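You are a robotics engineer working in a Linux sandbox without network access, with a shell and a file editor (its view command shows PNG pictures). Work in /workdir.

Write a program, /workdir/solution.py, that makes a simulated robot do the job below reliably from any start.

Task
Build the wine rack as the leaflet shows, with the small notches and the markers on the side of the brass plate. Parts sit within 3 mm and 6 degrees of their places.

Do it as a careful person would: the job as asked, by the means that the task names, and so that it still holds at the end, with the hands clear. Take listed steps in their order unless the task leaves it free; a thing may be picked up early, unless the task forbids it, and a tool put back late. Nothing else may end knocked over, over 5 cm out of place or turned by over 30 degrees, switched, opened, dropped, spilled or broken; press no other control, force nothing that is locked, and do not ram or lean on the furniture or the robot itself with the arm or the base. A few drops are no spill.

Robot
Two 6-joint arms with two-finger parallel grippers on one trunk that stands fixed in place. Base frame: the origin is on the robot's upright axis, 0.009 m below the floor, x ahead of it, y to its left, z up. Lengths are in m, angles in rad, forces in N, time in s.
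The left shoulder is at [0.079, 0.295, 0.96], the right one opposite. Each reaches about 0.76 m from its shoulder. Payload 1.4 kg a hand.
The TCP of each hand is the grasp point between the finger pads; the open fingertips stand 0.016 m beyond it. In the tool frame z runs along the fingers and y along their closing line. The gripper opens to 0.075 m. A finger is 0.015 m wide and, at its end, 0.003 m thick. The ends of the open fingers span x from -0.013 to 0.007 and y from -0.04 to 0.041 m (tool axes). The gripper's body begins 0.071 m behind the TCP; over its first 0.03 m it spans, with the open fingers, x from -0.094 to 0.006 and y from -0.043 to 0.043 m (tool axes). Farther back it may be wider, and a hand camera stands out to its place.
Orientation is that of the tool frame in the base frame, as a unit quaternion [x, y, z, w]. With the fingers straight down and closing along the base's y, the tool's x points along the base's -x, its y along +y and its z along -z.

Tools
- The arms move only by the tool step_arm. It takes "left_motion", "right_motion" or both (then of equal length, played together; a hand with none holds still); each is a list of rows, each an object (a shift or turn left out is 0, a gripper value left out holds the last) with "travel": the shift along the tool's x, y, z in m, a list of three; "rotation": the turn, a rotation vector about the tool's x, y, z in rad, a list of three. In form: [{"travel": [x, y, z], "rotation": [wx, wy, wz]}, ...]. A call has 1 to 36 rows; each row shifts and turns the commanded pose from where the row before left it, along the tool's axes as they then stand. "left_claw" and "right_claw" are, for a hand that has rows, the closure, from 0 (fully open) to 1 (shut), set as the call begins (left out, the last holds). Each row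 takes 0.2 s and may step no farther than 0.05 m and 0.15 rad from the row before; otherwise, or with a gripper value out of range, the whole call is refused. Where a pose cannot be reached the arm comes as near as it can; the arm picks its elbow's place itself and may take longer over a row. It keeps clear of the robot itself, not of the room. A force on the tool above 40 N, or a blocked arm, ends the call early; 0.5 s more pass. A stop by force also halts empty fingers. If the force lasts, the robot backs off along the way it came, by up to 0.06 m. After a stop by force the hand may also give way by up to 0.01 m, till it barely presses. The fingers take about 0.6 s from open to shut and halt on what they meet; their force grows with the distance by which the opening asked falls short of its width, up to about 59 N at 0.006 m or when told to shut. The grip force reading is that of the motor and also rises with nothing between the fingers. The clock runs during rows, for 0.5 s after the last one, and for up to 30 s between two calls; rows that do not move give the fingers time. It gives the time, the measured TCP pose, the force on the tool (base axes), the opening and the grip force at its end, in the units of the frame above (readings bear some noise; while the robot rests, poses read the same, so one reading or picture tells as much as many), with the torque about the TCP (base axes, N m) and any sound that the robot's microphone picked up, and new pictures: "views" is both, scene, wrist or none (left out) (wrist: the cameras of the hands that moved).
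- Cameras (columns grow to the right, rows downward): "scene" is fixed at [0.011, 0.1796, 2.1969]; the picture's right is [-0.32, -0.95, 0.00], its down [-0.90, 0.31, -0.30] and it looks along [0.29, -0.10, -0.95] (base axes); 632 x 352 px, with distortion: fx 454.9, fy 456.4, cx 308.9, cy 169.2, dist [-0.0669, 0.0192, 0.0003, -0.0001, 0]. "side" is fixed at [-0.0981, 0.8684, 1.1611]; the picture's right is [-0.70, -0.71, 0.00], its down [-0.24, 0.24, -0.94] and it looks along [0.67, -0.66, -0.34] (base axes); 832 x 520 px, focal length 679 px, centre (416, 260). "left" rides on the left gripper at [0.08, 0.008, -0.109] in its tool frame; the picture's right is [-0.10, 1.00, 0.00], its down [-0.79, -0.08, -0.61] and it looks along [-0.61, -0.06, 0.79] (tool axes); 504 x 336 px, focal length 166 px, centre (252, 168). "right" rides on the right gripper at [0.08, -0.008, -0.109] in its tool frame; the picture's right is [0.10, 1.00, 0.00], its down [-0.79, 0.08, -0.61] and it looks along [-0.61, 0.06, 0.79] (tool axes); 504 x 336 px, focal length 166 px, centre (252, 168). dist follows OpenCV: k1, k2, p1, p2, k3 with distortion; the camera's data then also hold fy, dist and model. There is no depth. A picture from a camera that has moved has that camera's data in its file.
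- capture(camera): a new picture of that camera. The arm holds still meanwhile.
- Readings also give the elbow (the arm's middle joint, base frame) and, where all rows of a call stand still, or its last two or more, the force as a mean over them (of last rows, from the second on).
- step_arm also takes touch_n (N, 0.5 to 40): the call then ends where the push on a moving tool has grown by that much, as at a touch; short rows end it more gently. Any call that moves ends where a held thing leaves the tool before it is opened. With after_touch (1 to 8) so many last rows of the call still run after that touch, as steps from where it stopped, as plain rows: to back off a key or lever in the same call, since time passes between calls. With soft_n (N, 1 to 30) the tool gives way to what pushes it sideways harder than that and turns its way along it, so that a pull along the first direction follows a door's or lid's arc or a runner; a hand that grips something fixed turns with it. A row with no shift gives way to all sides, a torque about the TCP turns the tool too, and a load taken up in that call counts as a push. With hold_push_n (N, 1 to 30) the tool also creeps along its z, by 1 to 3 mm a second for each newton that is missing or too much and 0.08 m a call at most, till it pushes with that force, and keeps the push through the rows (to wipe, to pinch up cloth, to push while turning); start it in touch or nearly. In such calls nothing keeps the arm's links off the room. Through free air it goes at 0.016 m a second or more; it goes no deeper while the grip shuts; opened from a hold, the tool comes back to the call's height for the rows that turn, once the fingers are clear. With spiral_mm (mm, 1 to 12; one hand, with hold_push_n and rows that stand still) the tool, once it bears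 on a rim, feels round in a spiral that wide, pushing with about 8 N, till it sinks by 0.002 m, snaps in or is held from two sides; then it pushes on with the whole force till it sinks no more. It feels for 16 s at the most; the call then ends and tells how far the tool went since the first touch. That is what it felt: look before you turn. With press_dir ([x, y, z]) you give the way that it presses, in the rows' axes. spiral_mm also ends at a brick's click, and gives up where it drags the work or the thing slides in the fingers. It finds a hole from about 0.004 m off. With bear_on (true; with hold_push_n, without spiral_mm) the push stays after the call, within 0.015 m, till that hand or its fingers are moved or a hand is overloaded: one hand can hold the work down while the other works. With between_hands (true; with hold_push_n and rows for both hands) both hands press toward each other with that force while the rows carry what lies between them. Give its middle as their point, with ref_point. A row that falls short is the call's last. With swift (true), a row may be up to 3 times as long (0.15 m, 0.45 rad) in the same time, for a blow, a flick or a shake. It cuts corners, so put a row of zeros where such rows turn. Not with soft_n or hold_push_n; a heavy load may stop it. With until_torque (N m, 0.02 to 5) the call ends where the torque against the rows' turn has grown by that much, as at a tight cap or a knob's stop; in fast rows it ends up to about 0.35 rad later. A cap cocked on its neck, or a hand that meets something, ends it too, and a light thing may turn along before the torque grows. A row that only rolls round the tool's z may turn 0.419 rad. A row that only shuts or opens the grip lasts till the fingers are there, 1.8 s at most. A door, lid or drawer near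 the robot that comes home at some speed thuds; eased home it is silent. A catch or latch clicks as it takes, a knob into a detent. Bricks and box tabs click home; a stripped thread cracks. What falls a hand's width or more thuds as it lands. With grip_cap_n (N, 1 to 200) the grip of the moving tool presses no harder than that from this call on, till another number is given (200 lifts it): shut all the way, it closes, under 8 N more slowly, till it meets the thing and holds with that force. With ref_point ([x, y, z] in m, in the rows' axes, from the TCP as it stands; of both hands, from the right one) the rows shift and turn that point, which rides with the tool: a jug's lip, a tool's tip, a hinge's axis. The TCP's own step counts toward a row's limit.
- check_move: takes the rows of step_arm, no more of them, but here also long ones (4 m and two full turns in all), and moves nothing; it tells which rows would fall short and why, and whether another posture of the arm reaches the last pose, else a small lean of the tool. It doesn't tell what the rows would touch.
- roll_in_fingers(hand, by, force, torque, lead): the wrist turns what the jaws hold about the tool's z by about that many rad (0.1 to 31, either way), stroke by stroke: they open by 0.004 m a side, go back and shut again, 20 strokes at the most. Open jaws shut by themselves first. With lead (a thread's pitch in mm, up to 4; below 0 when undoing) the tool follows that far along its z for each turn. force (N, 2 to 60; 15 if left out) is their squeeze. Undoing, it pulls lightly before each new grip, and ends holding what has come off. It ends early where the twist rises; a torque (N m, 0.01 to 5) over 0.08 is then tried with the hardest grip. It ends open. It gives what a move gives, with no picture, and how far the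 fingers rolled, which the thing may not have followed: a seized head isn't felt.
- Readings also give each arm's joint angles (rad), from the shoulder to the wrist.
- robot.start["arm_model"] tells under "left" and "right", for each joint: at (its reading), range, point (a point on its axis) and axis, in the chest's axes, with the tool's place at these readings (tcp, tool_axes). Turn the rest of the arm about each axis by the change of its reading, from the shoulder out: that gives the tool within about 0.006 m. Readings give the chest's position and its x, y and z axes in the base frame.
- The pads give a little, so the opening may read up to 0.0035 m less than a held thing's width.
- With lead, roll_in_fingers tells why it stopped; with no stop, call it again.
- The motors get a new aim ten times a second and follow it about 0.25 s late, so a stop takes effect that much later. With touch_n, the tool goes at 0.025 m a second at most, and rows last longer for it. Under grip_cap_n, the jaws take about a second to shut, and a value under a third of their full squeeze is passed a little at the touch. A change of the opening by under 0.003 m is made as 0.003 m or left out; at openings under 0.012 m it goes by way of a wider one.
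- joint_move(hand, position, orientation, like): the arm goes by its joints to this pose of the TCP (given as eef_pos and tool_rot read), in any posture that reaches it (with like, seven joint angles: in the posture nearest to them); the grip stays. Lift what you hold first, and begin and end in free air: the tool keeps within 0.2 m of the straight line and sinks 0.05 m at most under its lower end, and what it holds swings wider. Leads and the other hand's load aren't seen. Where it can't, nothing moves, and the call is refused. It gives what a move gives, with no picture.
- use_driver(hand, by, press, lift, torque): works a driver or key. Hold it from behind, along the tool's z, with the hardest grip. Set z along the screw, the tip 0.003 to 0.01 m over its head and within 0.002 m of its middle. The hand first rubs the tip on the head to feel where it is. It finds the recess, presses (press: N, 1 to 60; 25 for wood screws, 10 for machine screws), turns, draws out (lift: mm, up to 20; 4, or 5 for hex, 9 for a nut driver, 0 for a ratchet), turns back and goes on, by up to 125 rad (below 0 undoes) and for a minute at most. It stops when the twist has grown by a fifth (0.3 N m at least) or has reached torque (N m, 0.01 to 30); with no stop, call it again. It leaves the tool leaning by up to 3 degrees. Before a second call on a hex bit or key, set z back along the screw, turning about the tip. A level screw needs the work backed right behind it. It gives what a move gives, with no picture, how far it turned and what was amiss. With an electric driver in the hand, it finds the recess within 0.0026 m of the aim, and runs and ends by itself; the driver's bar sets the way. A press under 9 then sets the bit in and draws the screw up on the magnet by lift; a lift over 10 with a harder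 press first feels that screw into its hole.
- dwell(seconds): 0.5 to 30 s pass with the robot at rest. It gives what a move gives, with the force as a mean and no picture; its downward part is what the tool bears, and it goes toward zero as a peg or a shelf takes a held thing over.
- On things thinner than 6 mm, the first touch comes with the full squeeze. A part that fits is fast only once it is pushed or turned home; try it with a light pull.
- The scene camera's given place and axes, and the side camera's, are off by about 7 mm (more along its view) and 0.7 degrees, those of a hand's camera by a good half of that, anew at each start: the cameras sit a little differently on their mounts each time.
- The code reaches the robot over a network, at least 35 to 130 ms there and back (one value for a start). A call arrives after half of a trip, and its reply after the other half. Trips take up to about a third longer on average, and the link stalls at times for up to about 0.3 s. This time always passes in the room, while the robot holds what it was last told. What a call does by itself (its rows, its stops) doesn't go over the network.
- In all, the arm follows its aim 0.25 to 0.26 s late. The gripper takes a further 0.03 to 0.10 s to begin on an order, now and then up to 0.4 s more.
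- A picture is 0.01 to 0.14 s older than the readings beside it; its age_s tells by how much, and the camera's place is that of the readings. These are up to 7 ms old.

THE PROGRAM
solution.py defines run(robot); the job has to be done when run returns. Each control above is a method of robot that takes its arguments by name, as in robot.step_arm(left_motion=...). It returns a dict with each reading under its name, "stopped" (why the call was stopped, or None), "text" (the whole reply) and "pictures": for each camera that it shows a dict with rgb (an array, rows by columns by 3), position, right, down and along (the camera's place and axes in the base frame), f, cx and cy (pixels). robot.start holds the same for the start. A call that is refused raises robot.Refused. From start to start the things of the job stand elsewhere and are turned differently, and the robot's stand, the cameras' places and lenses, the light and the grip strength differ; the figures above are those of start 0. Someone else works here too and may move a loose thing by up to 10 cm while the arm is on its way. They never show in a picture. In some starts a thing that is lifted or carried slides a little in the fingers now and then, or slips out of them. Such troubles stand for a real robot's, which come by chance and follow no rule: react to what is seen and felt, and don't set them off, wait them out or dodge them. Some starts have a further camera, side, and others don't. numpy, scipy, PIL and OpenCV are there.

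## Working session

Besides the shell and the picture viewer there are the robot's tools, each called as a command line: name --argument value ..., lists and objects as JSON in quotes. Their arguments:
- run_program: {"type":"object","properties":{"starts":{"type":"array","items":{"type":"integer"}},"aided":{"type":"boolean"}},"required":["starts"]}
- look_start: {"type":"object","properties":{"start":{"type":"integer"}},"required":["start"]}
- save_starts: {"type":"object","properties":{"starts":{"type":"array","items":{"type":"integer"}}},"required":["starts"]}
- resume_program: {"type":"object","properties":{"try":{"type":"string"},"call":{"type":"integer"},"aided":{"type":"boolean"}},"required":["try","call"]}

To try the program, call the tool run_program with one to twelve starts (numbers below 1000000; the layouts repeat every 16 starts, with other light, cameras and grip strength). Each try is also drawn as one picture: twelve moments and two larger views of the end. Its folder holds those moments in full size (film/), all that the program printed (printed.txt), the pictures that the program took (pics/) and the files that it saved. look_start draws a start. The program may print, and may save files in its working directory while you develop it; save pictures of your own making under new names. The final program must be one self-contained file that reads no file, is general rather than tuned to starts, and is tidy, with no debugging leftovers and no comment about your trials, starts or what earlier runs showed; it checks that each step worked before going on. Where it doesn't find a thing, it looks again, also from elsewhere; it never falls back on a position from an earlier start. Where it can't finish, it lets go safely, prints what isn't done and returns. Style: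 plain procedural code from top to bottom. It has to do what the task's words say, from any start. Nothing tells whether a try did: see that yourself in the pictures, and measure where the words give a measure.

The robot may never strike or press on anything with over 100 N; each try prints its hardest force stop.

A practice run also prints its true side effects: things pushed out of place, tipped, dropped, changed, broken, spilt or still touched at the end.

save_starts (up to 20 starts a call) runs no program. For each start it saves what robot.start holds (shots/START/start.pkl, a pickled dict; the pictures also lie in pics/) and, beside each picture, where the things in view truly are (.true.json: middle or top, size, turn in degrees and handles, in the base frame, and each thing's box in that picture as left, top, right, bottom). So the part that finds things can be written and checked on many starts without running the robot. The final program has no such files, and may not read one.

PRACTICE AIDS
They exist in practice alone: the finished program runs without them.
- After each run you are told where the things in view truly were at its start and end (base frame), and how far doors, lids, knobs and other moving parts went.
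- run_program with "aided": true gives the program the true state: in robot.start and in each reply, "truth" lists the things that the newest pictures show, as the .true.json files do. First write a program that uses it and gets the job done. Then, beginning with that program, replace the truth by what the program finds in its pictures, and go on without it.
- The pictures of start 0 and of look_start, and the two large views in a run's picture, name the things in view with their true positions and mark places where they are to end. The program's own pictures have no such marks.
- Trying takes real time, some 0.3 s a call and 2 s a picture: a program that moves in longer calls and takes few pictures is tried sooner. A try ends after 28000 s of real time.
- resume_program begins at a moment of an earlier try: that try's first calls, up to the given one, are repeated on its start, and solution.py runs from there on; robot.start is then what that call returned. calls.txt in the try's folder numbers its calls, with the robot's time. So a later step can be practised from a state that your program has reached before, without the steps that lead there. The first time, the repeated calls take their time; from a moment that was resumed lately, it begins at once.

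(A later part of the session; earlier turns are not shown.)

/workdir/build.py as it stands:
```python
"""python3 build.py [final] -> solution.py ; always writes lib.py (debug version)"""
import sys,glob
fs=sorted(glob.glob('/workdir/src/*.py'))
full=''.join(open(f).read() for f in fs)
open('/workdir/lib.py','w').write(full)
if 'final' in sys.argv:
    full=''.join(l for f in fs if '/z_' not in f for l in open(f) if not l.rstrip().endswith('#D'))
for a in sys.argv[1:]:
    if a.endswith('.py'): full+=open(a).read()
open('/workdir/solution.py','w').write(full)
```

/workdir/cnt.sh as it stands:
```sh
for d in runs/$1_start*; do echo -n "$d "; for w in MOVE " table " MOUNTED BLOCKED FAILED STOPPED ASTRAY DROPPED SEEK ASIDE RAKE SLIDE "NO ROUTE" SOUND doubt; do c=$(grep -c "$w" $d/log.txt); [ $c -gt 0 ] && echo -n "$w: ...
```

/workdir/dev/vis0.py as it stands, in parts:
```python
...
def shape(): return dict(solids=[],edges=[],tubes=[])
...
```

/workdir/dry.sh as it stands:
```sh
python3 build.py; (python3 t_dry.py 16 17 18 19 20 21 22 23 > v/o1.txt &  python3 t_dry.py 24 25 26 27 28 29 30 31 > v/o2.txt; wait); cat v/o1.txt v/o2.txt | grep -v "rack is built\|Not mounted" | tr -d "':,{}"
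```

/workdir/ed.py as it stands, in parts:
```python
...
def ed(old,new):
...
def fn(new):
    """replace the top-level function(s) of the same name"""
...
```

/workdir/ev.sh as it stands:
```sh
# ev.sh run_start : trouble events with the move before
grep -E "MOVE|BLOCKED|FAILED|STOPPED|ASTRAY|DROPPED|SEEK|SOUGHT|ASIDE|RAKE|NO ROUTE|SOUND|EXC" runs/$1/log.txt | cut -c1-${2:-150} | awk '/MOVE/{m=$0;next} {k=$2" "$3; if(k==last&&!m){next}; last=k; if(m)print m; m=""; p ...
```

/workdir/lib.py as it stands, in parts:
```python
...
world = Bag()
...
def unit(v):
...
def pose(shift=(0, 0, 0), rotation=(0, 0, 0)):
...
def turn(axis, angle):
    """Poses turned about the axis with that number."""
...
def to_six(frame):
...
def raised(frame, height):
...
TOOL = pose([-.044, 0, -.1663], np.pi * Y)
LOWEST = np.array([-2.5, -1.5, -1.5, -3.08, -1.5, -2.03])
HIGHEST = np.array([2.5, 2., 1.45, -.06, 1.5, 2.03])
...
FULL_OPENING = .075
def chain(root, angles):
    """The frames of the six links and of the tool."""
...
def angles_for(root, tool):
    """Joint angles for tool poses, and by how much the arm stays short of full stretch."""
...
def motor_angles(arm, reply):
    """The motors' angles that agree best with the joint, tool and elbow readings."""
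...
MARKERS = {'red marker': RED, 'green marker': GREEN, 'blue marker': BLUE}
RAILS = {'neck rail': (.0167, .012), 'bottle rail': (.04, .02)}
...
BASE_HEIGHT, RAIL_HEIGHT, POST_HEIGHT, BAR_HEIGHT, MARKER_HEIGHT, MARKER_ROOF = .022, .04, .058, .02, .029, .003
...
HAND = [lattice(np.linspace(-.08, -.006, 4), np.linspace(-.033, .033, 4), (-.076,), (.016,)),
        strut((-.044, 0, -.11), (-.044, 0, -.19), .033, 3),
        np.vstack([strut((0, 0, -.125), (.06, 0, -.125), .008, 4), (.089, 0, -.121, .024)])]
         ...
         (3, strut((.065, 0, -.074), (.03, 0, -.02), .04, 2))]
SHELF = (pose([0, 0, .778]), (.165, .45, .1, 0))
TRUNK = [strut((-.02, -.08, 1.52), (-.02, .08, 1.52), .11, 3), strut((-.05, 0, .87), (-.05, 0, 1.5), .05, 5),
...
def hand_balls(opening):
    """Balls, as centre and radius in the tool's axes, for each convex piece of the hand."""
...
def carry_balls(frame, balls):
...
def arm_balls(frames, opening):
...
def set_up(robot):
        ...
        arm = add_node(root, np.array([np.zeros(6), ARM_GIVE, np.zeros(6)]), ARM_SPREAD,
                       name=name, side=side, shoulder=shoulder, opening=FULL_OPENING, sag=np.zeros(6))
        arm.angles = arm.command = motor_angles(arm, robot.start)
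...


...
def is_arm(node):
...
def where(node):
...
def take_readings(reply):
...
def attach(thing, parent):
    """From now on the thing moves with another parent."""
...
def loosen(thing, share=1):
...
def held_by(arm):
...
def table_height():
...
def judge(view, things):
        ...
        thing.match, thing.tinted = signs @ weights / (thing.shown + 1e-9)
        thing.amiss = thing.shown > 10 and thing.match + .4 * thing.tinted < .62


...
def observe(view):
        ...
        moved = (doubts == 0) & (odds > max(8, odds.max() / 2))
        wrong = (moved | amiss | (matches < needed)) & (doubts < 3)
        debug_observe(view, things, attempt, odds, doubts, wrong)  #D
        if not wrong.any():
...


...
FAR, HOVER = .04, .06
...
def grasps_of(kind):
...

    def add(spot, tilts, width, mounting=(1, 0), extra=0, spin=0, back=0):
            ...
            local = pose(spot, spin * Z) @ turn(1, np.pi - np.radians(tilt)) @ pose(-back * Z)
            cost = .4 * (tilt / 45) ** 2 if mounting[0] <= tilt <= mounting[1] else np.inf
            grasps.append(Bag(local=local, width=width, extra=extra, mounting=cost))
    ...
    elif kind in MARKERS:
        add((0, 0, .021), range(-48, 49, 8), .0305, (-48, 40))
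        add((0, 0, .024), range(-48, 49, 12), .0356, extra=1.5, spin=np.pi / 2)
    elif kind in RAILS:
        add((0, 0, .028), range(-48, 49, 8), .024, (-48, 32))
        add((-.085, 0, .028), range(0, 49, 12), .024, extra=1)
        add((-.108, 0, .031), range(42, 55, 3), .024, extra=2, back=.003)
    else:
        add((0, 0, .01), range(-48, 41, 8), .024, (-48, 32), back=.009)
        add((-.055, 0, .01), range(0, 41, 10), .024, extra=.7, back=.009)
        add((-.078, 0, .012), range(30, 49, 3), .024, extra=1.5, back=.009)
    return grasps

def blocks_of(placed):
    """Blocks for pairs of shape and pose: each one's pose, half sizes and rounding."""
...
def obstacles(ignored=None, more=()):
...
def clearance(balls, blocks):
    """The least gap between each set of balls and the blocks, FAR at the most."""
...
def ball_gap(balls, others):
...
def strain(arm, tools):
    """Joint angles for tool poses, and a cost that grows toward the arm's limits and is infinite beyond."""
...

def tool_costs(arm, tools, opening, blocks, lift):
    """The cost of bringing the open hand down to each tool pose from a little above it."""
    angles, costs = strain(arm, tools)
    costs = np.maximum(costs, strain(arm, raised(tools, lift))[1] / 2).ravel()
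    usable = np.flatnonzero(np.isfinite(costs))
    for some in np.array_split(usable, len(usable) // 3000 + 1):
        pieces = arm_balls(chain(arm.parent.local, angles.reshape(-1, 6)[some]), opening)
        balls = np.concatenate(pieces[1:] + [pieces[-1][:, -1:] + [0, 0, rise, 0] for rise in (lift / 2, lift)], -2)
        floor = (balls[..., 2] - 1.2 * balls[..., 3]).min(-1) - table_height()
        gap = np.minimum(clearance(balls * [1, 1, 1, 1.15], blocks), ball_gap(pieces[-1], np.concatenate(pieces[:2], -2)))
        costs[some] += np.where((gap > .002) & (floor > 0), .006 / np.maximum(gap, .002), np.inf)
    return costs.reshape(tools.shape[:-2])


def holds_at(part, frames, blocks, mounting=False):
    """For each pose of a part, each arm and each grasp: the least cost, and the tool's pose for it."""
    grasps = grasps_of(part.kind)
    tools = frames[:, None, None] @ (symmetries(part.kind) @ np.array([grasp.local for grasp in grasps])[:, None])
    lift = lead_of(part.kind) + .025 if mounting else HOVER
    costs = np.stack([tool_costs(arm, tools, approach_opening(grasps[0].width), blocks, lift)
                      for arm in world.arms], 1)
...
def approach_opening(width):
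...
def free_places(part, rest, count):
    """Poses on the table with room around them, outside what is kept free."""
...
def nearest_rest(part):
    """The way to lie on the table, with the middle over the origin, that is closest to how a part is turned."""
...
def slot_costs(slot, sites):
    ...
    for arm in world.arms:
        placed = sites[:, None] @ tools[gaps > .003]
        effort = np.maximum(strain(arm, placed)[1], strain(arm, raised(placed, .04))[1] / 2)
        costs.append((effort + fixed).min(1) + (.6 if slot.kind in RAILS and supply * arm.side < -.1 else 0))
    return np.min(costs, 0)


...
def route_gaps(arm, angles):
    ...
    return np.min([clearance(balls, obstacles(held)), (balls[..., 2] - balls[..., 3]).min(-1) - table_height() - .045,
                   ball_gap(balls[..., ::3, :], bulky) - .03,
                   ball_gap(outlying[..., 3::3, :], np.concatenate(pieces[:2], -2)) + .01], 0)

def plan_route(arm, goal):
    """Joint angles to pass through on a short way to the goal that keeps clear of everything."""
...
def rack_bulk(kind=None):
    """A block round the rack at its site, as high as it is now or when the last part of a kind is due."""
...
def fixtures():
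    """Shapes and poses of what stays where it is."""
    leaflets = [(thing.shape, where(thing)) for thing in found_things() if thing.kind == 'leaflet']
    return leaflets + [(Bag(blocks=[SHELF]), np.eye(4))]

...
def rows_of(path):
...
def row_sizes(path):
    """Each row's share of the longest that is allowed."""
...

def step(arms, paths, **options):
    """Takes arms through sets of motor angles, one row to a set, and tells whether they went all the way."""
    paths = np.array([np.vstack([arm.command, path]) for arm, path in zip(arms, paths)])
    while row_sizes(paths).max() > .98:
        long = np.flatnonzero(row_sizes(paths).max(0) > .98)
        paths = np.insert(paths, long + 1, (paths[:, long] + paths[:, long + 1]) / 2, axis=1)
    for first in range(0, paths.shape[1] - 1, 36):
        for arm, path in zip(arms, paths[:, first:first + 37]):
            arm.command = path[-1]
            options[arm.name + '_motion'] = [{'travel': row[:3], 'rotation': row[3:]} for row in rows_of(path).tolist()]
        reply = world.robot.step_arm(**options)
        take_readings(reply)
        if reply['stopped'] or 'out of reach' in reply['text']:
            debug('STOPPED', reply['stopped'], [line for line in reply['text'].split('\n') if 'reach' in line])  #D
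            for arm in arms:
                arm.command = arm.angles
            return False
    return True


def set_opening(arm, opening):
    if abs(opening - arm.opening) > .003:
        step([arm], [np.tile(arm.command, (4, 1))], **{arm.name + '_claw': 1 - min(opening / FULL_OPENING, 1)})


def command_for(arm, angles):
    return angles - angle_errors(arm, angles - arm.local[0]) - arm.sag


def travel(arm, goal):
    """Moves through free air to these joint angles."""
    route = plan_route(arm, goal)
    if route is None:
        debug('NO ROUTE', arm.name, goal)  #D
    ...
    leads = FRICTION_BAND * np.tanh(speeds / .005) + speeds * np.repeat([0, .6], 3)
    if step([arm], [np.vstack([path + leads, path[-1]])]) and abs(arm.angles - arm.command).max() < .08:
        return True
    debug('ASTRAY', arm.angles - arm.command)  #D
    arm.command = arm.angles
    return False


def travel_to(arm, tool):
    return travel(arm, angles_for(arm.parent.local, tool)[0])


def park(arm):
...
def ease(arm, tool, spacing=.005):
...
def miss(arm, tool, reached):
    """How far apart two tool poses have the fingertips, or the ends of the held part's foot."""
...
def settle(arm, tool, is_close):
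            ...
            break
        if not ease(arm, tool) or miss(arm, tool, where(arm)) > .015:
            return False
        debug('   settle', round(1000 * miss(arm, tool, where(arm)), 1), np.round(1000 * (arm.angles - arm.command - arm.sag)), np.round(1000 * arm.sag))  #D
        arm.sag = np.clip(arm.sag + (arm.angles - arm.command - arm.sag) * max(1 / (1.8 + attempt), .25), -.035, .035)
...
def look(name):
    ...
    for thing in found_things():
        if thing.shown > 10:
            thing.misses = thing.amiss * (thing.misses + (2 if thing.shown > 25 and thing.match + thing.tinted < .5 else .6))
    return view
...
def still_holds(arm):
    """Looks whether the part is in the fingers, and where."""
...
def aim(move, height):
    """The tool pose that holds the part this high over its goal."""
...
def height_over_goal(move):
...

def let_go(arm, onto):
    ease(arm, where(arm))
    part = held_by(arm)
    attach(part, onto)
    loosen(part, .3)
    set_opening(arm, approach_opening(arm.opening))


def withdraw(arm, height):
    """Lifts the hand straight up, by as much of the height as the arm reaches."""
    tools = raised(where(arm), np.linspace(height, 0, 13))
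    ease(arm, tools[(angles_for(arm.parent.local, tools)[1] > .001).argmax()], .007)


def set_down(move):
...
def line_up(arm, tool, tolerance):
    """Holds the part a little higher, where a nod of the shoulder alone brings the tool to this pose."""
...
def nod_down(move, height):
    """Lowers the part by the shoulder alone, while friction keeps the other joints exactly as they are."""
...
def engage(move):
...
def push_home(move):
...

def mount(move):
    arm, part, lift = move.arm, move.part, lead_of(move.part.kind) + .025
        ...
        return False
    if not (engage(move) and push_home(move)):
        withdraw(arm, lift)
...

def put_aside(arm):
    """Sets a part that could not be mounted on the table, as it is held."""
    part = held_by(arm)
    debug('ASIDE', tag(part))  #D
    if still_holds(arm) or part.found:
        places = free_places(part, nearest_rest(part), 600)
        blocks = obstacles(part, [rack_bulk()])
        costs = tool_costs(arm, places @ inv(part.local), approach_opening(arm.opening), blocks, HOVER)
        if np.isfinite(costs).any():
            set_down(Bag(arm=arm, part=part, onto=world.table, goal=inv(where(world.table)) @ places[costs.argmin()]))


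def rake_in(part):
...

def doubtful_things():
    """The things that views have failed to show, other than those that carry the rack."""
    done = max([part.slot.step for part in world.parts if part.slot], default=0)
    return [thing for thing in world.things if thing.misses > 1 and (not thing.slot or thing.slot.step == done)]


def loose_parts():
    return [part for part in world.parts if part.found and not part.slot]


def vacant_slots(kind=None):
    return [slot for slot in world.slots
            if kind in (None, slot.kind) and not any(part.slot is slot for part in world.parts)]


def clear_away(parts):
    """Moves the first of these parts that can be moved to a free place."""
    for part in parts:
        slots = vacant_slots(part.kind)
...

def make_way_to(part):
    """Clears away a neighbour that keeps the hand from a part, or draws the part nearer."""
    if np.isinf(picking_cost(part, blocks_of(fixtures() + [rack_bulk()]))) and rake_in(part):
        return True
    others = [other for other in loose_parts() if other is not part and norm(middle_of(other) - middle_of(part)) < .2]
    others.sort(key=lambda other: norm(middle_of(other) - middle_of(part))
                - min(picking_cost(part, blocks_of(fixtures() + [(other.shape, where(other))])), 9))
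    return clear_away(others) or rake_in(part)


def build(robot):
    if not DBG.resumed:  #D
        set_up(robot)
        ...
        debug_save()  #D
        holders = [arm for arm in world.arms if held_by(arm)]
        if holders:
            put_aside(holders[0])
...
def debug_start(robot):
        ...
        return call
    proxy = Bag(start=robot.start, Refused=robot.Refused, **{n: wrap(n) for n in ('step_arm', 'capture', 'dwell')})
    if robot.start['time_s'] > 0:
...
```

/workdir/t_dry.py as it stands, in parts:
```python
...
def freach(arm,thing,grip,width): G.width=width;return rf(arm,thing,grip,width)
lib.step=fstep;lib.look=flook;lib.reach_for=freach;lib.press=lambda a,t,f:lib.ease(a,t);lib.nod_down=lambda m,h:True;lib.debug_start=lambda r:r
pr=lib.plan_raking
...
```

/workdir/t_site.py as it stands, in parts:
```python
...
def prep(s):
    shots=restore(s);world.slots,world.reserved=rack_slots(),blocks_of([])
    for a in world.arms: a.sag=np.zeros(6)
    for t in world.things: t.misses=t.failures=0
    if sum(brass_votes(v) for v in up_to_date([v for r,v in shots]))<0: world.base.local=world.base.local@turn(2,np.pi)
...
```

```bash
cd /workdir && cat ed.py | head -30
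python3 - <<'E'
from ed import *
ed("LOWEST = np.array([-2.5, -1.5, -1.5,","LOWEST = np.array([-2.5, -1.5, -1.28,")
ed("""        add((0, 0, .021), range(-48, 49, 8), .0305, (-48, 40))
""","""        add((0, 0, .022), range(-40, 49, 8), .0305, (-40, 40))
""")
ed("""        add((0, 0, .028), range(-48, 49, 8), .024, (-48, 32))
        add((-.085, 0, .028), range(0, 49, 12), .024, extra=1)
""","""        add((0, 0, .028), range(-16, 41, 8), .024, (-16, 40))
        add((-.085, 0, .028), range(0, 49, 12), .024, (0, 36), extra=1)
""")
ed("""        add((0, 0, .01), range(-48, 41, 8), .024, (-48, 32), back=.009)
        add((-.055, 0, .01), range(0, 41, 10), .024, extra=.7, back=.009)
        add((-.078, 0, .012), range(30, 49, 3), .024, extra=1.5, back=.009)
""","""        add((0, 0, .012), range(-24, 41, 8), .024, (-24, 40), back=.01)
        add((-.055, 0, .012), range(0, 41, 10), .024, (0, 40), extra=.7, back=.009)
        add((-.078, 0, .013), range(30, 49, 3), .024, extra=1.5, back=.009)
""")
ed("cost = .4 * (tilt / 45) ** 2 if mounting[0]","cost = .4 * (tilt / 45) ** 2 + 7 * extra if mounting[0]")
fn('''def strain(arm, tools, reserve=1):
    """Joint angles for tool poses, and a cost that grows toward the arm's limits and is infinite beyond."""
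    angles, slack = angles_for(arm.parent.local, tools)
    margin = np.minimum(angles - arm.local[0] - LOWEST, HIGHEST - angles + arm.local[0]).min(-1)
    costs = .012 / np.maximum(slack, 1e-3) + .06 / np.maximum(margin, 1e-3) + .3 * (angles[..., 4] / 1.1) ** 4
    return angles, np.where((slack > .003 * reserve) & (margin > .07 * reserve), costs, np.inf)
''')
fn('''def tool_costs(arm, tools, opening, blocks, lift):
    """The cost of bringing the open hand down to each tool pose from a little above it."""
    angles, costs = strain(arm, tools)
    angles, costs = angles.reshape(-1, 6), np.maximum(costs, strain(arm, raised(tools, lift))[1] / 2).ravel()
    usable = np.flatnonzero(np.isfinite(costs))
    for some in np.array_split(usable, len(usable) // 2000 + 1):
        pieces = arm_balls(chain(arm.parent.local, angles[some]), opening)
        balls = np.concatenate(pieces[1:] + [pieces[-1][:, -1:] + [0, 0, rise, 0] for rise in (lift / 2, lift)], -2)
        gap = np.min([clearance(balls * [1, 1, 1, 1.15], blocks), shelf_gap(arm, angles[some]),
                      ball_gap(pieces[-1], np.concatenate(pieces[:2], -2))], 0)
        floor = (balls[..., 2] - 1.2 * balls[..., 3]).min(-1) - table_height()
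        costs[some] += np.where(np.minimum(gap, floor) > .002, .006 / np.maximum(gap, .002), np.inf)
    return costs.reshape(tools.shape[:-2])


def shelf_gap(arm, angles):
    """The gap between the hand and the robot's shelf, as the robot itself reckons it from the motors."""
    tools = chain(arm.shoulder, angles - arm.local[0])[6]
    return clearance(carry_balls(tools, np.vstack(HAND)), blocks_of([(SHELF, np.eye(4))])) - .006
''')
ed("SHELF = (pose([0, 0, .778]), (.165, .45, .1, 0))","SHELF = Bag(blocks=[(pose([0, 0, .778]), (.165, .45, .1, 0))])")
ed("[(Bag(blocks=[SHELF]), np.eye(4))]","[(SHELF, np.eye(4))]")
ed("""                   ball_gap(balls[..., ::3, :], bulky) - .03,
""","""                   ball_gap(balls[..., ::3, :], bulky) - .03, shelf_gap(arm, angles) + .015,
""")
ed("""        placed = sites[:, None] @ tools[gaps > .003]
        effort = np.maximum(strain(arm, placed)[1], strain(arm, raised(placed, .04))[1] / 2)
        costs.append((effort + fixed).min(1) + (.6 if slot.kind in RAILS and supply * arm.side < -.1 else 0))
""","""        placed = sites[:, None] @ tools[gaps > .003]
        beyond = pose(.02 * unit((placed - arm.shoulder)[..., :3, 3]) + .045 * Z) @ placed
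        effort = np.maximum(strain(arm, placed)[1], np.minimum(strain(arm, beyond)[1] / 2, 5))
        costs.append((effort + fixed).min(1) + (1.5 if slot.kind in RAILS and supply * arm.side < -.1 else 0))
""")
fn('''def step(arms, paths, **options):
    """Takes arms through sets of motor angles, one row to a set, and tells whether they went all the way."""
    paths = np.array([np.vstack([arm.command, np.clip(path, LOWEST, HIGHEST)]) for arm, path in zip(arms, paths)])
    while row_sizes(paths).max() > .98:
        long = np.flatnonzero(row_sizes(paths).max(0) > .98)
        paths = np.insert(paths, long + 1, (paths[:, long] + paths[:, long + 1]) / 2, axis=1)
    for first in range(0, paths.shape[1] - 1, 36):
        for arm, path in zip(arms, paths[:, first:first + 37]):
            arm.command = path[-1]
            options[arm.name + '_motion'] = [{'travel': row[:3], 'rotation': row[3:]} for row in rows_of(path).tolist()]
        reply = world.robot.step_arm(**options)
        take_readings(reply)
        if reply['stopped'] or 'out of reach' in reply['text']:
            debug('STOPPED', reply['stopped'], [line for line in reply['text'].split('\\n') if 'reach' in line])  #D
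            for arm in arms:
                arm.command, arm.astray = arm.angles, not reply['stopped']
            return False
    return True


def take_over(arm):
    """Makes the measured pose the commanded one, after the two have parted by an unknown amount."""
    reply = world.robot.dwell(seconds=.5)
    try:
        take_readings(world.robot.joint_move(hand=arm.name, position=reply[arm.name + '_eef_pos'],
                                             orientation=reply[arm.name + '_tool_rot'],
                                             like=reply[arm.name + '_joint angles']))
    except world.robot.Refused:
        debug('EXC', traceback.format_exc()[-300:])  #D
        return
    arm.command, arm.astray = motor_angles(arm, reply), False
''')
ed("""    if step([arm], [np.vstack([path + leads, path[-1]])]) and abs(arm.angles - arm.command).max() < .08:
        return True
    debug('ASTRAY', arm.angles - arm.command)  #D
    arm.command = arm.angles
    return False
""","""    if not step([arm], [np.vstack([path + leads, path[-1]])]):
        return False
    if row_sizes(np.array([arm.command, arm.angles]))[0] > .7:
        debug('ASTRAY', arm.angles - arm.command)  #D
        arm.command, arm.astray = arm.angles, True
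        return False
    return True
""")
ed("""    route = plan_route(arm, goal)
    if route is None:""","""    if arm.astray:
        take_over(arm)
    route = plan_route(arm, goal)
    if route is None:""")
ed("opening=FULL_OPENING, sag=np.zeros(6))","opening=FULL_OPENING, sag=np.zeros(6), astray=False)")
fn('''def travel_to(arm, tool):
    angles, cost = strain(arm, tool, .2)
    return np.isfinite(cost) and travel(arm, angles)
''')
ed("""        if not ease(arm, tool) or miss(arm, tool, where(arm)) > .015:
            return False
""","""        if not ease(arm, tool) or miss(arm, tool, where(arm)) > max(.015 - .005 * attempt, .007):
            arm.sag = np.zeros(6)
            debug('HINDERED', attempt, miss(arm, tool, where(arm)))  #D
            return False
""")
fn('''def withdraw(arm, height):
    """Lifts the hand straight up, by as much of the height as the arm reaches."""
    tools = raised(where(arm), np.linspace(0, height, 13))
    ease(arm, tools[np.cumprod(np.isfinite(strain(arm, tools[1:], .3)[1])).sum()], .007)
''')
fn('''def let_go(arm, onto):
    step([arm], [np.tile(arm.angles - arm.sag, (2, 1))])
    part = held_by(arm)
    attach(part, onto)
    loosen(part, .3)
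    set_opening(arm, approach_opening(arm.opening))
''')
ed("""def mount(move):""",'''def centre_on_rail(move):
    """Nothing guides a marker along its rail, so it is lined up once more just before it seats."""
    arm = move.arm
    if not (line_up(arm, aim(move, 0), .004) and still_holds(arm) and line_up(arm, aim(move, 0), .0009)):
        return False
    debug('above', 1000 * to_six(inv(where(move.onto) @ move.goal) @ where(move.part)))  #D
    nodded = nod_down(move, -.003)
    debug('nodded', 1000 * to_six(inv(where(move.onto) @ move.goal) @ where(move.part)))  #D
    return nodded and (height_over_goal(move) < .002 or push_home(move))


def mount(move):''')
ed("if not (engage(move) and push_home(move)):","if not (engage(move) and (centre_on_rail(move) if part.kind in MARKERS else push_home(move))):")
ed("thing.amiss = thing.shown > 10 and thing.match","thing.amiss = thing.shown > (25 if is_arm(thing.parent) else 10) and thing.match")
ed("""        wrong = (moved | amiss | (matches < needed)) & (doubts < 3)
""","""        unfounded = (doubts == 2) & (np.array([thing.shown for thing in things]) < 20)
        wrong = (moved | amiss | unfounded | (matches < needed)) & (doubts < 3)
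""")
ed("""        if thing.shown > 10:
            thing.misses =""","""        if thing.shown > 10 and not is_arm(thing.parent):
            thing.misses =""")
fn('''def doubtful_things():
    """The things that views have failed to show, other than those that carry the rack."""
    return [thing for thing in world.things if thing.misses > 1 and not is_built_over(thing)]


def is_built_over(thing):
    done = max([part.slot.step for part in world.parts if part.slot], default=0)
    return thing.slot and done > thing.slot.step + (thing.kind in MARKERS)


def reject_misplaced():
    """Counts a mounted part as loose again if the views show it off its place."""
    for part in world.parts:
        if part.slot and not is_built_over(part):
            if norm((part.local - part.slot.local)[:3, 3]) > min(.0016 + .0002 * part.failures, .0026):
                debug('MISPLACED', tag(part), 1000 * (part.local - part.slot.local)[:3, 3])  #D
                part.slot, part.failures = None, part.failures + 1
''')
ed("""        holders = [arm for arm in world.arms if held_by(arm)]
""","""        reject_misplaced()
        holders = [arm for arm in world.arms if held_by(arm)]
""")
fn('''def make_way_to(part):
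    """Clears away a neighbour that keeps the hand from a part, or draws the part nearer."""
    if picking_cost(part, obstacles(part)) < 3:
        return False
    if np.isinf(picking_cost(part, blocks_of(fixtures() + [rack_bulk()]))) and rake_in(part):
        return True
    others = [other for other in loose_parts() if other is not part and norm(middle_of(other) - middle_of(part)) < .2]
    others.sort(key=lambda other: norm(middle_of(other) - middle_of(part))
                - min(picking_cost(part, blocks_of(fixtures() + [(other.shape, where(other))])), 9))
    world.reserved = blocks_of([(world.base.shape, world.site), (Bag(blocks=[(pose(), (0, 0, .1, .15))]), pose(middle_of(part)))])
    return clear_away(others) or rake_in(part)
''')
fn('''def put_aside(arm):
    """Sets a part that could not be mounted on the table, as it is held."""
    part = held_by(arm)
    debug('ASIDE', tag(part))  #D
    if still_holds(arm) or part.found:
        places = free_places(part, nearest_rest(part), 600)
        tools = raised(places, .004) @ inv(part.local)
        costs = tool_costs(arm, tools, approach_opening(arm.opening), obstacles(part, [rack_bulk()]), HOVER)
        if not np.isfinite(costs).any():
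            raise RuntimeError(f'there is no place to set a {part.kind} down')
        set_down(Bag(arm=arm, part=part, onto=world.table, goal=inv(where(world.table)) @ places[costs.argmin()]))
''')
ed("('step_arm', 'capture', 'dwell')","('step_arm', 'capture', 'dwell', 'joint_move')")
E
sed -i 's/a.sag=np.zeros(6)/a.sag=np.zeros(6);a.astray=False/' t_site.py; sed -i "s/    for t in world.things: t.misses=t.failures=0/    world.shapes={k:make_shape(k) for k in world.shapes}\n    for t in world.things: t.misses=t.failures=0;t.shape=world.shapes[t.kind]/" t_site.py; sed -i 's/lib.nod_down=lambda m,h:True/lib.nod_down=lambda m,h:lib.ease(m.arm,aim(m,max(h,0)))/' t_dry.py; sed -i 's/|EXC"/|EXC|HINDERED|MISPLACED"/' ev.sh;  sed -i 's/ SOUND doubt/ SOUND HINDERED MISPLACED EXC doubt/' cnt.sh; timeout 570 sh dry.sh
```

```text
"""edit helper: ed(old,new) finds the one src file containing old"""
import glob
def ed(old,new):
    hits=[(f,open(f).read()) for f in sorted(glob.glob('/workdir/src/*.py'))];n=sum(s.count(old) for f,s in hits)
    if n!=1: print('EDIT FAILED',n,repr(old[:70]));return
    for f,s in hits:
        if old in s: open(f,'w').write(s.replace(old,new))
def fn(new):
    """replace the top-level function(s) of the same name"""
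    import re
    for part in re.split(r'\n\n\n(?=def )',new.strip('\n')):
        name=re.match(r'def (\w+)',part).group(1)
        for f in sorted(glob.glob('/workdir/src/*.py')):
            s=open(f).read();m=re.search(r'^def '+name+r'\(.*?(?=\n\n\n|\n?\Z)',s,re.S|re.M)
            if m: open(f,'w').write(s[:m.start()]+part+s[m.end():]);last=(f,part);break
        else:
            f,p=last;s=open(f).read();open(f,'w').write(s.replace(p,p+'\n\n\n'+part));last=(f,part);print('added',name)
def rm(*names):
    import re
    for name in names:
        for f in sorted(glob.glob('/workdir/src/*.py')):
            s=open(f).read();m=re.search(r'^def '+name+r'\(.*?(\n\n\n|\Z)',s,re.S|re.M)
            if m: open(f,'w').write((s[:m.start()]+s[m.end():]).rstrip('\n')+'\n')
added shelf_gap
added take_over
added is_built_over
added reject_misplaced
16 19s vacant 0 MOVE 25  table  6 SLIDE 1 RAKE 0   route 0 NO ROUTE 0 FAILED 0 EXC 0
17 20s vacant 0 MOVE 26  table  7 SLIDE 1 RAKE 0   route 0 NO ROUTE 0 FAILED 0 EXC 0
Stopped no bottle rail can be brought to the rack
18 15s vacant 5 MOVE 19  table  5 SLIDE 1 RAKE 0   route 0 NO ROUTE 0 FAILED 0 EXC 0
19 20s vacant 0 MOVE 25  table  6 SLIDE 1 RAKE 1   route 0 NO ROUTE 0 FAILED 0 EXC 0
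20 38s vacant 0 MOVE 35  table  16 SLIDE 1 RAKE 0   route 0 NO ROUTE 0 FAILED 0 EXC 0
21 19s vacant 0 MOVE 25  table  6 SLIDE 1 RAKE 0   route 0 NO ROUTE 0 FAILED 0 EXC 0
22 20s vacant 0 MOVE 24  table  5 SLIDE 1 RAKE 1   route 0 NO ROUTE 0 FAILED 0 EXC 0
Stopped no bottle rail can be brought to the rack
23 18s vacant 5 MOVE 22  table  8 SLIDE 1 RAKE 0   route 0 NO ROUTE 0 FAILED 0 EXC 0
24 22s vacant 0 MOVE 25  table  6 SLIDE 1 RAKE 0   route 0 NO ROUTE 0 FAILED 0 EXC 0
25 19s vacant 0 MOVE 24  table  5 SLIDE 1 RAKE 0   route 0 NO ROUTE 0 FAILED 0 EXC 0
26 20s vacant 0 MOVE 25  table  6 SLIDE 2 RAKE 0   route 0 NO ROUTE 0 FAILED 0 EXC 0
27 31s vacant 0 MOVE 30  table  11 SLIDE 1 RAKE 0   route 0 NO ROUTE 0 FAILED 0 EXC 0
28 16s vacant 0 MOVE 23  table  4 SLIDE 1 RAKE 0   route 0 NO ROUTE 0 FAILED 0 EXC 0
29 20s vacant 0 MOVE 25  table  6 SLIDE 1 RAKE 0   route 0 NO ROUTE 0 FAILED 0 EXC 0
30 21s vacant 0 MOVE 25  table  6 SLIDE 1 RAKE 1   route 0 NO ROUTE 0 FAILED 0 EXC 0
31 19s vacant 0 MOVE 25  table  6 SLIDE 1 RAKE 0   route 0 NO ROUTE 0 FAILED 0 EXC 0
```

```bash
cd /workdir && python3 t_end.py 18 23; for s in $(seq 16 31); do echo -n "$s "; grep -h "\] site" v/dry$s.txt | tr -s ' ' | cut -c9-220; done; python3 t_site.py >/dev/null
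```

```text
18 bott7 [0.619 0.428 0.745] -176.0 start [[0.356   inf]] free [[0.356   inf]] goal [[inf inf]]
23 bott5 [0.68  0.309 0.747] -179.0 start [[0.559   inf]] free [[0.559   inf]] goal [[inf inf]]
16  [ 0.557 0.144 0.729 0. -0.001 -1.41 ] [ 0.39 0.125 0.729 0. 0. -1.41 ] 4.167 [0.8 0.8 0.7 0.5 0.6 0.5 0.7 0.5 0.6 0.7 0.5 0.6 0.6 0.8 0.8 1.3 0.9 0.5 0.7]
17  [ 0.581 0.065 0.738 0. -0.001 -1.327] [ 0.405 0.025 0.738 0. 0. -1.327] 4.317 [0.7 0.8 0.7 0.5 0.6 0.5 0.7 0.4 0.6 0.8 0.6 0.6 0.6 0.8 0.8 0.9 0.9 0.6 0.6]
18  [ 0.584 0.11 0.744 0. -0.001 -1.55 ] [ 0.45 0.075 0.744 0. 0. -1.419] 11.53 [0.8 0.9 0.7 0.5 0.6 0.6 0.8 0.6 0.8 0.8 0.6 0.7 0.6 1. 1.3 5.2 0.9 0.6 0.9]
19  [ 0.52 0.023 0.743 0. -0.001 -1.456] [ 0.345 -0.025 0.743 0. 0. -1.456] 3.519 [0.6 0.8 0.7 0.5 0.5 0.5 0.5 0.3 0.5 0.7 0.6 0.6 0.5 0.6 0.5 0.8 0.9 0.6 0.5]
20  [ 0.614 -0.156 0.734 0. -0.001 -1.726] [ 0.42 -0.175 0.734 -0. -0. -1.857] 4.866 [0.6 0.8 0.7 0.5 0.7 0.5 0.5 0.3 0.5 0.7 0.6 0.8 0.5 0.6 0.5 0.9 0.9 0.8 0.5]
21  [ 0.476 -0.016 0.734 0. -0.001 -1.7 ] [ 0.405 -0. 0.734 0. 0. -1.307] 2.9 [0.7 0.8 0.7 0.5 0.5 0.5 0.7 0.4 0.6 0.8 0.5 0.6 0.6 0.7 0.6 0.8 0.9 0.6 0.6]
22  [ 0.604 -0.006 0.732 0. -0.001 -1.718] [ 0.45 -0.075 0.732 0. 0. -0.671] 4.492 [0.7 0.9 0.7 0.5 0.6 0.6 0.8 0.4 0.6 0.8 0.6 0.6 0.6 0.9 0.6 0.8 1. 0.6 1. ]
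23  [ 0.603 0.079 0.747 0. -0.001 -1.479] [ 0.435 0.1 0.747 0. 0. -1.479] 12.42 [0.8 0.9 0.7 0.5 0.6 0.5 0.8 0.6 0.8 0.7 0.6 0.7 0.6 0.9 0.9 5.5 1. 0.6 0.8]
24  [ 0.455 -0.089 0.746 0. -0.001 -1.66 ] [ 0.375 0.025 0.746 0. 0. -1.398] 3.66 [0.7 0.8 0.7 0.5 0.5 0.5 0.6 0.4 0.5 0.7 0.5 0.6 0.6 0.7 0.6 0.8 0.9 0.6 0.6]
25  [ 0.455 0.005 0.74 0. -0.001 -1.767] [ 0.405 0.075 0.74 0. 0. -1.375] 3.494 [0.8 0.8 0.7 0.5 0.5 0.5 0.7 0.5 0.5 0.7 0.5 0.6 0.6 0.8 0.8 0.9 0.9 0.5 0.7]
26  [ 0.535 0.071 0.747 -0. -0.001 -0.031] [ 0.375 0.1 0.747 -0. -0. -1.602] 4.709 [0.8 0.8 0.7 0.5 0.5 0.5 0.7 0.5 0.5 0.7 0.5 0.6 0.6 0.7 0.7 1.1 0.9 0.5 0.7]
27  [ 0.559 0.024 0.742 0.001 -0.001 -1.826] [ 0.42 -0.1 0.742 -0. -0. -1.957] 8.222 [0.7 2.3 0.7 0.6 0.8 0.5 0.6 0.4 2.1 0.8 0.6 0.9 0.6 0.7 0.5 2.6 0.9 0.8 0.6]
28  [ 0.45 0.078 0.735 -0. -0.001 -1.654] [ 0.315 0.075 0.735 0. 0. -1.523] 3.46 [0.7 0.7 0.7 0.5 0.5 0.5 0.6 0.4 0.4 0.7 0.5 0.6 0.6 0.7 0.6 0.7 0.9 0.5 0.6]
29  [ 0.497 0.01 0.733 -0. -0. -0.062] [ 0.42 -0.075 0.733 0. 0. -0.585] 4.023 [0.7 0.8 0.7 0.5 0.5 0.6 0.8 0.4 0.5 0.7 0.6 0.6 0.6 0.9 0.6 0.7 1. 0.6 0.9]
30  [ 0.552 0.079 0.737 0. -0. -1.538] [ 0.39 0.125 0.737 0. 0. -1.538] 4.176 [0.8 0.8 0.6 0.5 0.5 0.5 0.7 0.5 0.5 0.7 0.5 0.6 0.6 0.7 0.7 1. 0.8 0.5 0.7]
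31  [ 0.477 0.154 0.745 0.001 -0.001 -1.448] [ 0.375 0.125 0.745 0. 0. -1.186] 3.468 [0.8 0.7 0.7 0.5 0.5 0.5 0.7 0.5 0.5 0.7 0.6 0.6 0.6 0.8 0.9 0.7 0.9 0.6 0.7]
```

View /workdir/v/a.png

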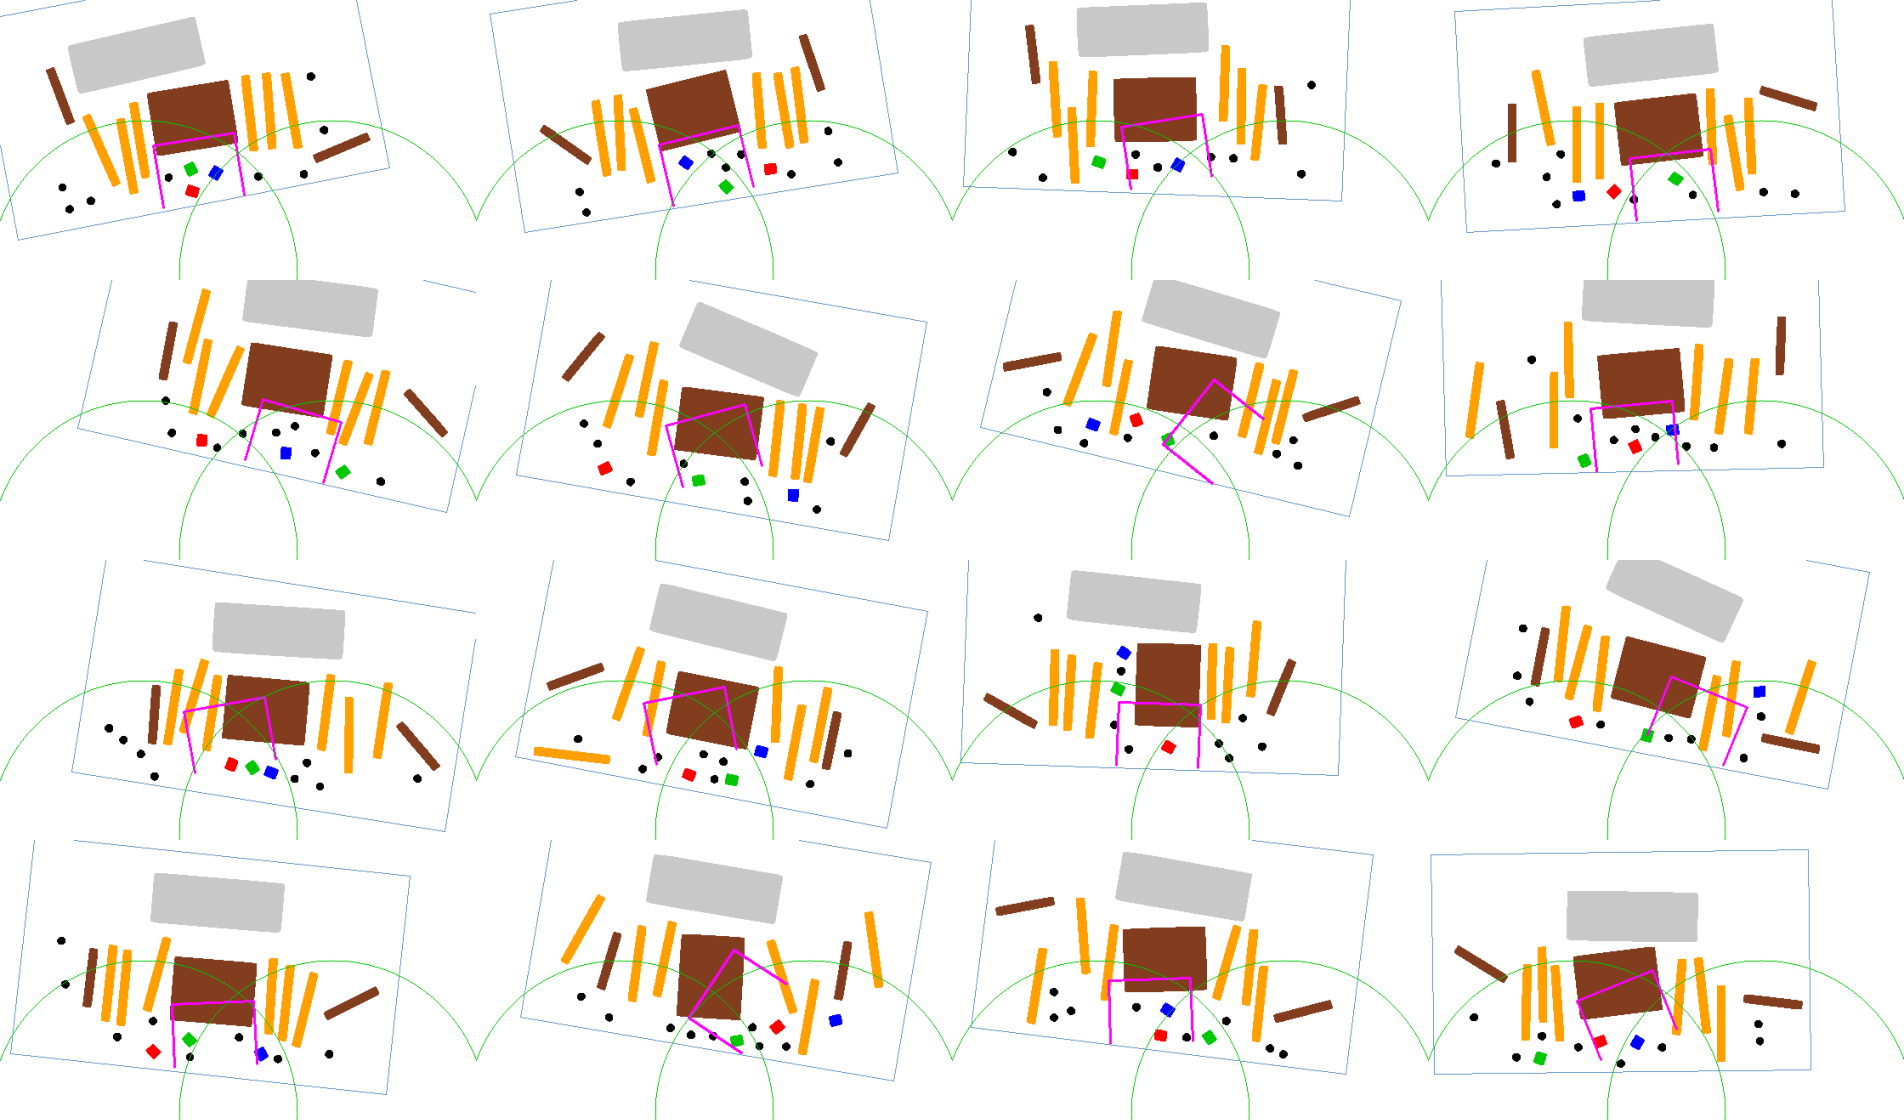

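```bash
cd /workdir && python3 - <<'E'
from st import *
state('017_start16',36)
B=blocks_of([(world.shapes['bottle rail'],np.eye(4))])
for x,z in ((0,.028),(.03,.024),(.046,.022),(.06,.024),(.085,.028),(.108,.031)):
    o=[]
    for tilt in (-16,-24,-32,-40,-48):
        L=pose((x,0,z))@turn(1,np.pi-np.radians(tilt));P=[carry_balls(L,p) for p in hand_balls(.042)]
        o.append(f'({tilt}: {1000*min(clearance(p,B) for p in P[4:]):.0f},{1000*(P[0][:,2]-P[0][:,3]).min():.0f},{1000*min((p[:,2]-p[:,3]).min() for p in P[1:2]+P[4:]):.0f})')
    print(x,*o)
E
python3 - <<'E'
from ed import *
ed("""        add((-.108, 0, .031), range(42""","""        add((.085, 0, .028), range(-36, 0, 6), .024, (-36, 0), extra=1)
        add((-.108, 0, .031), range(42""")
ed("""        add((-.078, 0, .013), range(30""","""        add((.055, 0, .013), (-30, -20), .024, (-30, 0), extra=.7, back=.009)
        add((-.078, 0, .013), range(30""")
ed("+ 7 * extra if","+ extra if")
E
timeout 570 sh dry.sh;  for s in 18 23 27 20; do echo -n "$s "; grep -h "\] site" v/dry$s.txt | tr -s ' ' | cut -c9-220; done; grep -E "MOVE|SLIDE" v/dry20.txt | cut -c5-80 | awk '{printf "%s %s %s %.1f (%.2f %.2f) | ", $2,$3,$4,$5,substr($6=="["?$7:$6,$6=="["?1:2),$6=="["?$8:$7}'
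```

```text
0 (-16: 11,10,54) (-24: -4,9,40) (-32: -11,9,25) (-40: -17,10,11) (-48: -18,6,-4)
0.03 (-16: 11,6,50) (-24: 2,5,36) (-32: -6,5,21) (-40: -9,6,7) (-48: -12,2,-8)
0.046 (-16: 12,4,48) (-24: 6,3,34) (-32: 1,3,19) (-40: -5,4,5) (-48: -5,-0,-10)
0.06 (-16: 19,6,50) (-24: 13,5,36) (-32: 8,5,21) (-40: 6,6,7) (-48: 4,2,-8)
0.085 (-16: 29,10,54) (-24: 27,9,40) (-32: 24,9,25) (-40: 23,10,11) (-48: 23,6,-4)
0.108 (-16: 38,13,57) (-24: 38,12,43) (-32: 40,12,28) (-40: 40,13,14) (-48: 40,9,-1)
16 19s vacant 0 MOVE 25  table  6 SLIDE 1 RAKE 0   route 0 NO ROUTE 0 FAILED 0 EXC 0
17 19s vacant 0 MOVE 25  table  6 SLIDE 1 RAKE 0   route 0 NO ROUTE 0 FAILED 0 EXC 0
18 20s vacant 0 MOVE 26  table  7 SLIDE 1 RAKE 0   route 0 NO ROUTE 0 FAILED 0 EXC 0
19 19s vacant 0 MOVE 24  table  5 SLIDE 1 RAKE 1   route 0 NO ROUTE 0 FAILED 0 EXC 0
20 33s vacant 0 MOVE 34  table  15 SLIDE 1 RAKE 0   route 0 NO ROUTE 0 FAILED 0 EXC 0
21 19s vacant 0 MOVE 24  table  5 SLIDE 1 RAKE 0   route 0 NO ROUTE 0 FAILED 0 EXC 0
22 19s vacant 0 MOVE 24  table  5 SLIDE 1 RAKE 1   route 0 NO ROUTE 0 FAILED 0 EXC 0
23 21s vacant 0 MOVE 27  table  8 SLIDE 1 RAKE 0   route 0 NO ROUTE 0 FAILED 0 EXC 0
24 20s vacant 0 MOVE 25  table  6 SLIDE 1 RAKE 0   route 0 NO ROUTE 0 FAILED 0 EXC 0
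25 19s vacant 0 MOVE 24  table  5 SLIDE 1 RAKE 0   route 0 NO ROUTE 0 FAILED 0 EXC 0
26 19s vacant 0 MOVE 25  table  6 SLIDE 2 RAKE 0   route 0 NO ROUTE 0 FAILED 0 EXC 0
27 19s vacant 0 MOVE 25  table  6 SLIDE 1 RAKE 0   route 0 NO ROUTE 0 FAILED 0 EXC 0
28 15s vacant 0 MOVE 23  table  4 SLIDE 1 RAKE 0   route 0 NO ROUTE 0 FAILED 0 EXC 0
29 18s vacant 0 MOVE 24  table  5 SLIDE 1 RAKE 0   route 0 NO ROUTE 0 FAILED 0 EXC 0
30 18s vacant 0 MOVE 24  table  5 SLIDE 1 RAKE 1   route 0 NO ROUTE 0 FAILED 0 EXC 0
31 19s vacant 0 MOVE 25  table  6 SLIDE 1 RAKE 0   route 0 NO ROUTE 0 FAILED 0 EXC 0
18  [ 0.584 0.11 0.744 0. -0.001 -1.55 ] [ 0.45 0.05 0.744 0. 0. -1.419] 5.628 [0.8 0.9 0.7 0.5 0.6 0.6 0.8 0.5 0.8 0.8 0.6 0.7 0.6 0.9 0.9 2.1 0.9 0.6 0.7]
23  [ 0.603 0.079 0.747 0. -0.001 -1.479] [ 0.435 0.025 0.747 0. 0. -1.479] 6.564 [0.7 1. 0.7 0.5 0.6 0.5 0.7 0.4 1. 0.8 0.6 0.7 0.6 0.8 0.6 2.4 1. 0.6 0.7]
27  [ 0.559 0.024 0.742 0.001 -0.001 -1.826] [ 0.45 0.025 0.742 0. 0. -1.433] 6.173 [0.8 1.1 0.7 0.5 0.6 0.6 0.8 0.5 1.4 0.8 0.6 0.7 0.6 0.9 1. 2.5 1. 0.6 0.7]
20  [ 0.614 -0.156 0.734 0. -0.001 -1.726] [ 0.42 -0.175 0.734 -0. -0. -1.857] 4.866 [0.6 0.8 0.7 0.5 0.7 0.5 0.5 0.3 0.5 0.7 0.6 0.8 0.5 0.6 0.5 0.9 0.9 0.8 0.5]
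neck3 right table 4.7 (0.38 -0.51) | neck4 right table 4.9 (0.36 -0.58) | post10 right table 4.3 (0.35 -0.40) | post12 right table 5.0 (0.55 -0.37) | post14 right table 5.0 (0.37 -0.64) | post15 left table 4.4 (0.46 0.04) | blue20 right table 6.5 (0.63 -0.40) | [(0, 12, 28), 0.0 (2.00 24.00) | bott6 left table 17.6 (0.60 0.04) | bott7 left table 21.3 (0.59 0.32) | bott6 left table 12.9 (0.60 0.07) | bott6 right table 10.6 (0.63 -0.17) | bott6 right slot 1.5 (0.50 -0.20) | neck3 right slot 1.2 (0.34 -0.15) | red18 left table 6.0 (0.47 0.11) | red18 left slot 1.7 (0.34 -0.15) | post11 right slot 1.0 (0.53 -0.09) | post10 right slot 0.9 (0.47 -0.30) | post14 right slot 0.9 (0.37 -0.05) | post12 right slot 1.0 (0.31 -0.26) | bott7 left table 7.7 (0.53 0.11) | bott7 right slot 4.1 (0.50 -0.20) | neck4 right slot 0.7 (0.34 -0.15) | gree19 right slot 3.3 (0.34 -0.15) | post13 right slot 1.2 (0.53 -0.09) | post15 right slot 1.0 (0.47 -0.30) | post16 left slot 1.0 (0.37 -0.05) | post17 left slot 1.4 (0.31 -0.26) | bott5 left table 9.8 (0.52 0.03) | bott5 right slot 3.5 (0.50 -0.20) | neck2 right slot 0.8 (0.34 -0.15) | blue20 right slot 1.6 (0.34 -0.15) | top8 right slot 1.7 (0.45 -0.07) | top9 left table 8.2 (0.51 0.17) | top9 right slot 3.2 (0.39 -0.28) | 
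```

```bash
cd /workdir && python3 - <<'E'
from ed import *
ed("(1.5 if slot.kind in RAILS and supply * arm.side < -.1 else 0))","1.5 * (slot.kind in RAILS) * ((supply - sites[:, 1, 3]) * arm.side < 0))")
E
timeout 570 sh dry.sh | awk '{printf "%s:v%s m%s r%s | ", $1,$4,$6,$12}';  for s in 20 22; do echo -n "$s "; grep -h "\] site" v/dry$s.txt | tr -s ' ' | cut -c9-220; done; echo '{"turns":55}' > cfg.json; python3 build.py; (setsid nohup sh -c 'while true; do free -m | sed -n 2p; sleep 20; done' > v/mem.txt 2>&1 &) ; rm -rf runs/017_start17/look1*.* runs/017_start17/state1*.*; echo ok
```

```text
16:v0 m25 r0 | 17:v0 m25 r0 | 18:v0 m26 r0 | 19:v0 m24 r1 | 20:v0 m29 r0 | 21:v0 m24 r0 | 22:v0 m24 r1 | 23:v0 m27 r0 | 24:v0 m25 r0 | 25:v0 m24 r0 | 26:v0 m25 r0 | 27:v0 m25 r0 | 28:v0 m23 r0 | 29:v0 m24 r0 | 30:v0 m24 r1 | 31:v0 m25 r0 | 20  [ 0.614 -0.156 0.734 0. -0.001 -1.726] [ 0.48 -0.15 0.734 0. 0. -0.679] 8.13 [0.7 1.1 0.7 0.5 0.6 0.6 0.8 0.4 1.7 0.8 0.6 0.7 0.7 1. 0.5 2.5 1. 0.6 2.1]
22  [ 0.604 -0.006 0.732 0. -0.001 -1.718] [ 0.45 -0.075 0.732 0. 0. -0.671] 4.492 [0.7 0.9 0.7 0.5 0.6 0.6 0.8 0.4 0.6 0.8 0.6 0.6 0.6 0.9 0.6 0.8 1. 0.6 1. ]
ok
```

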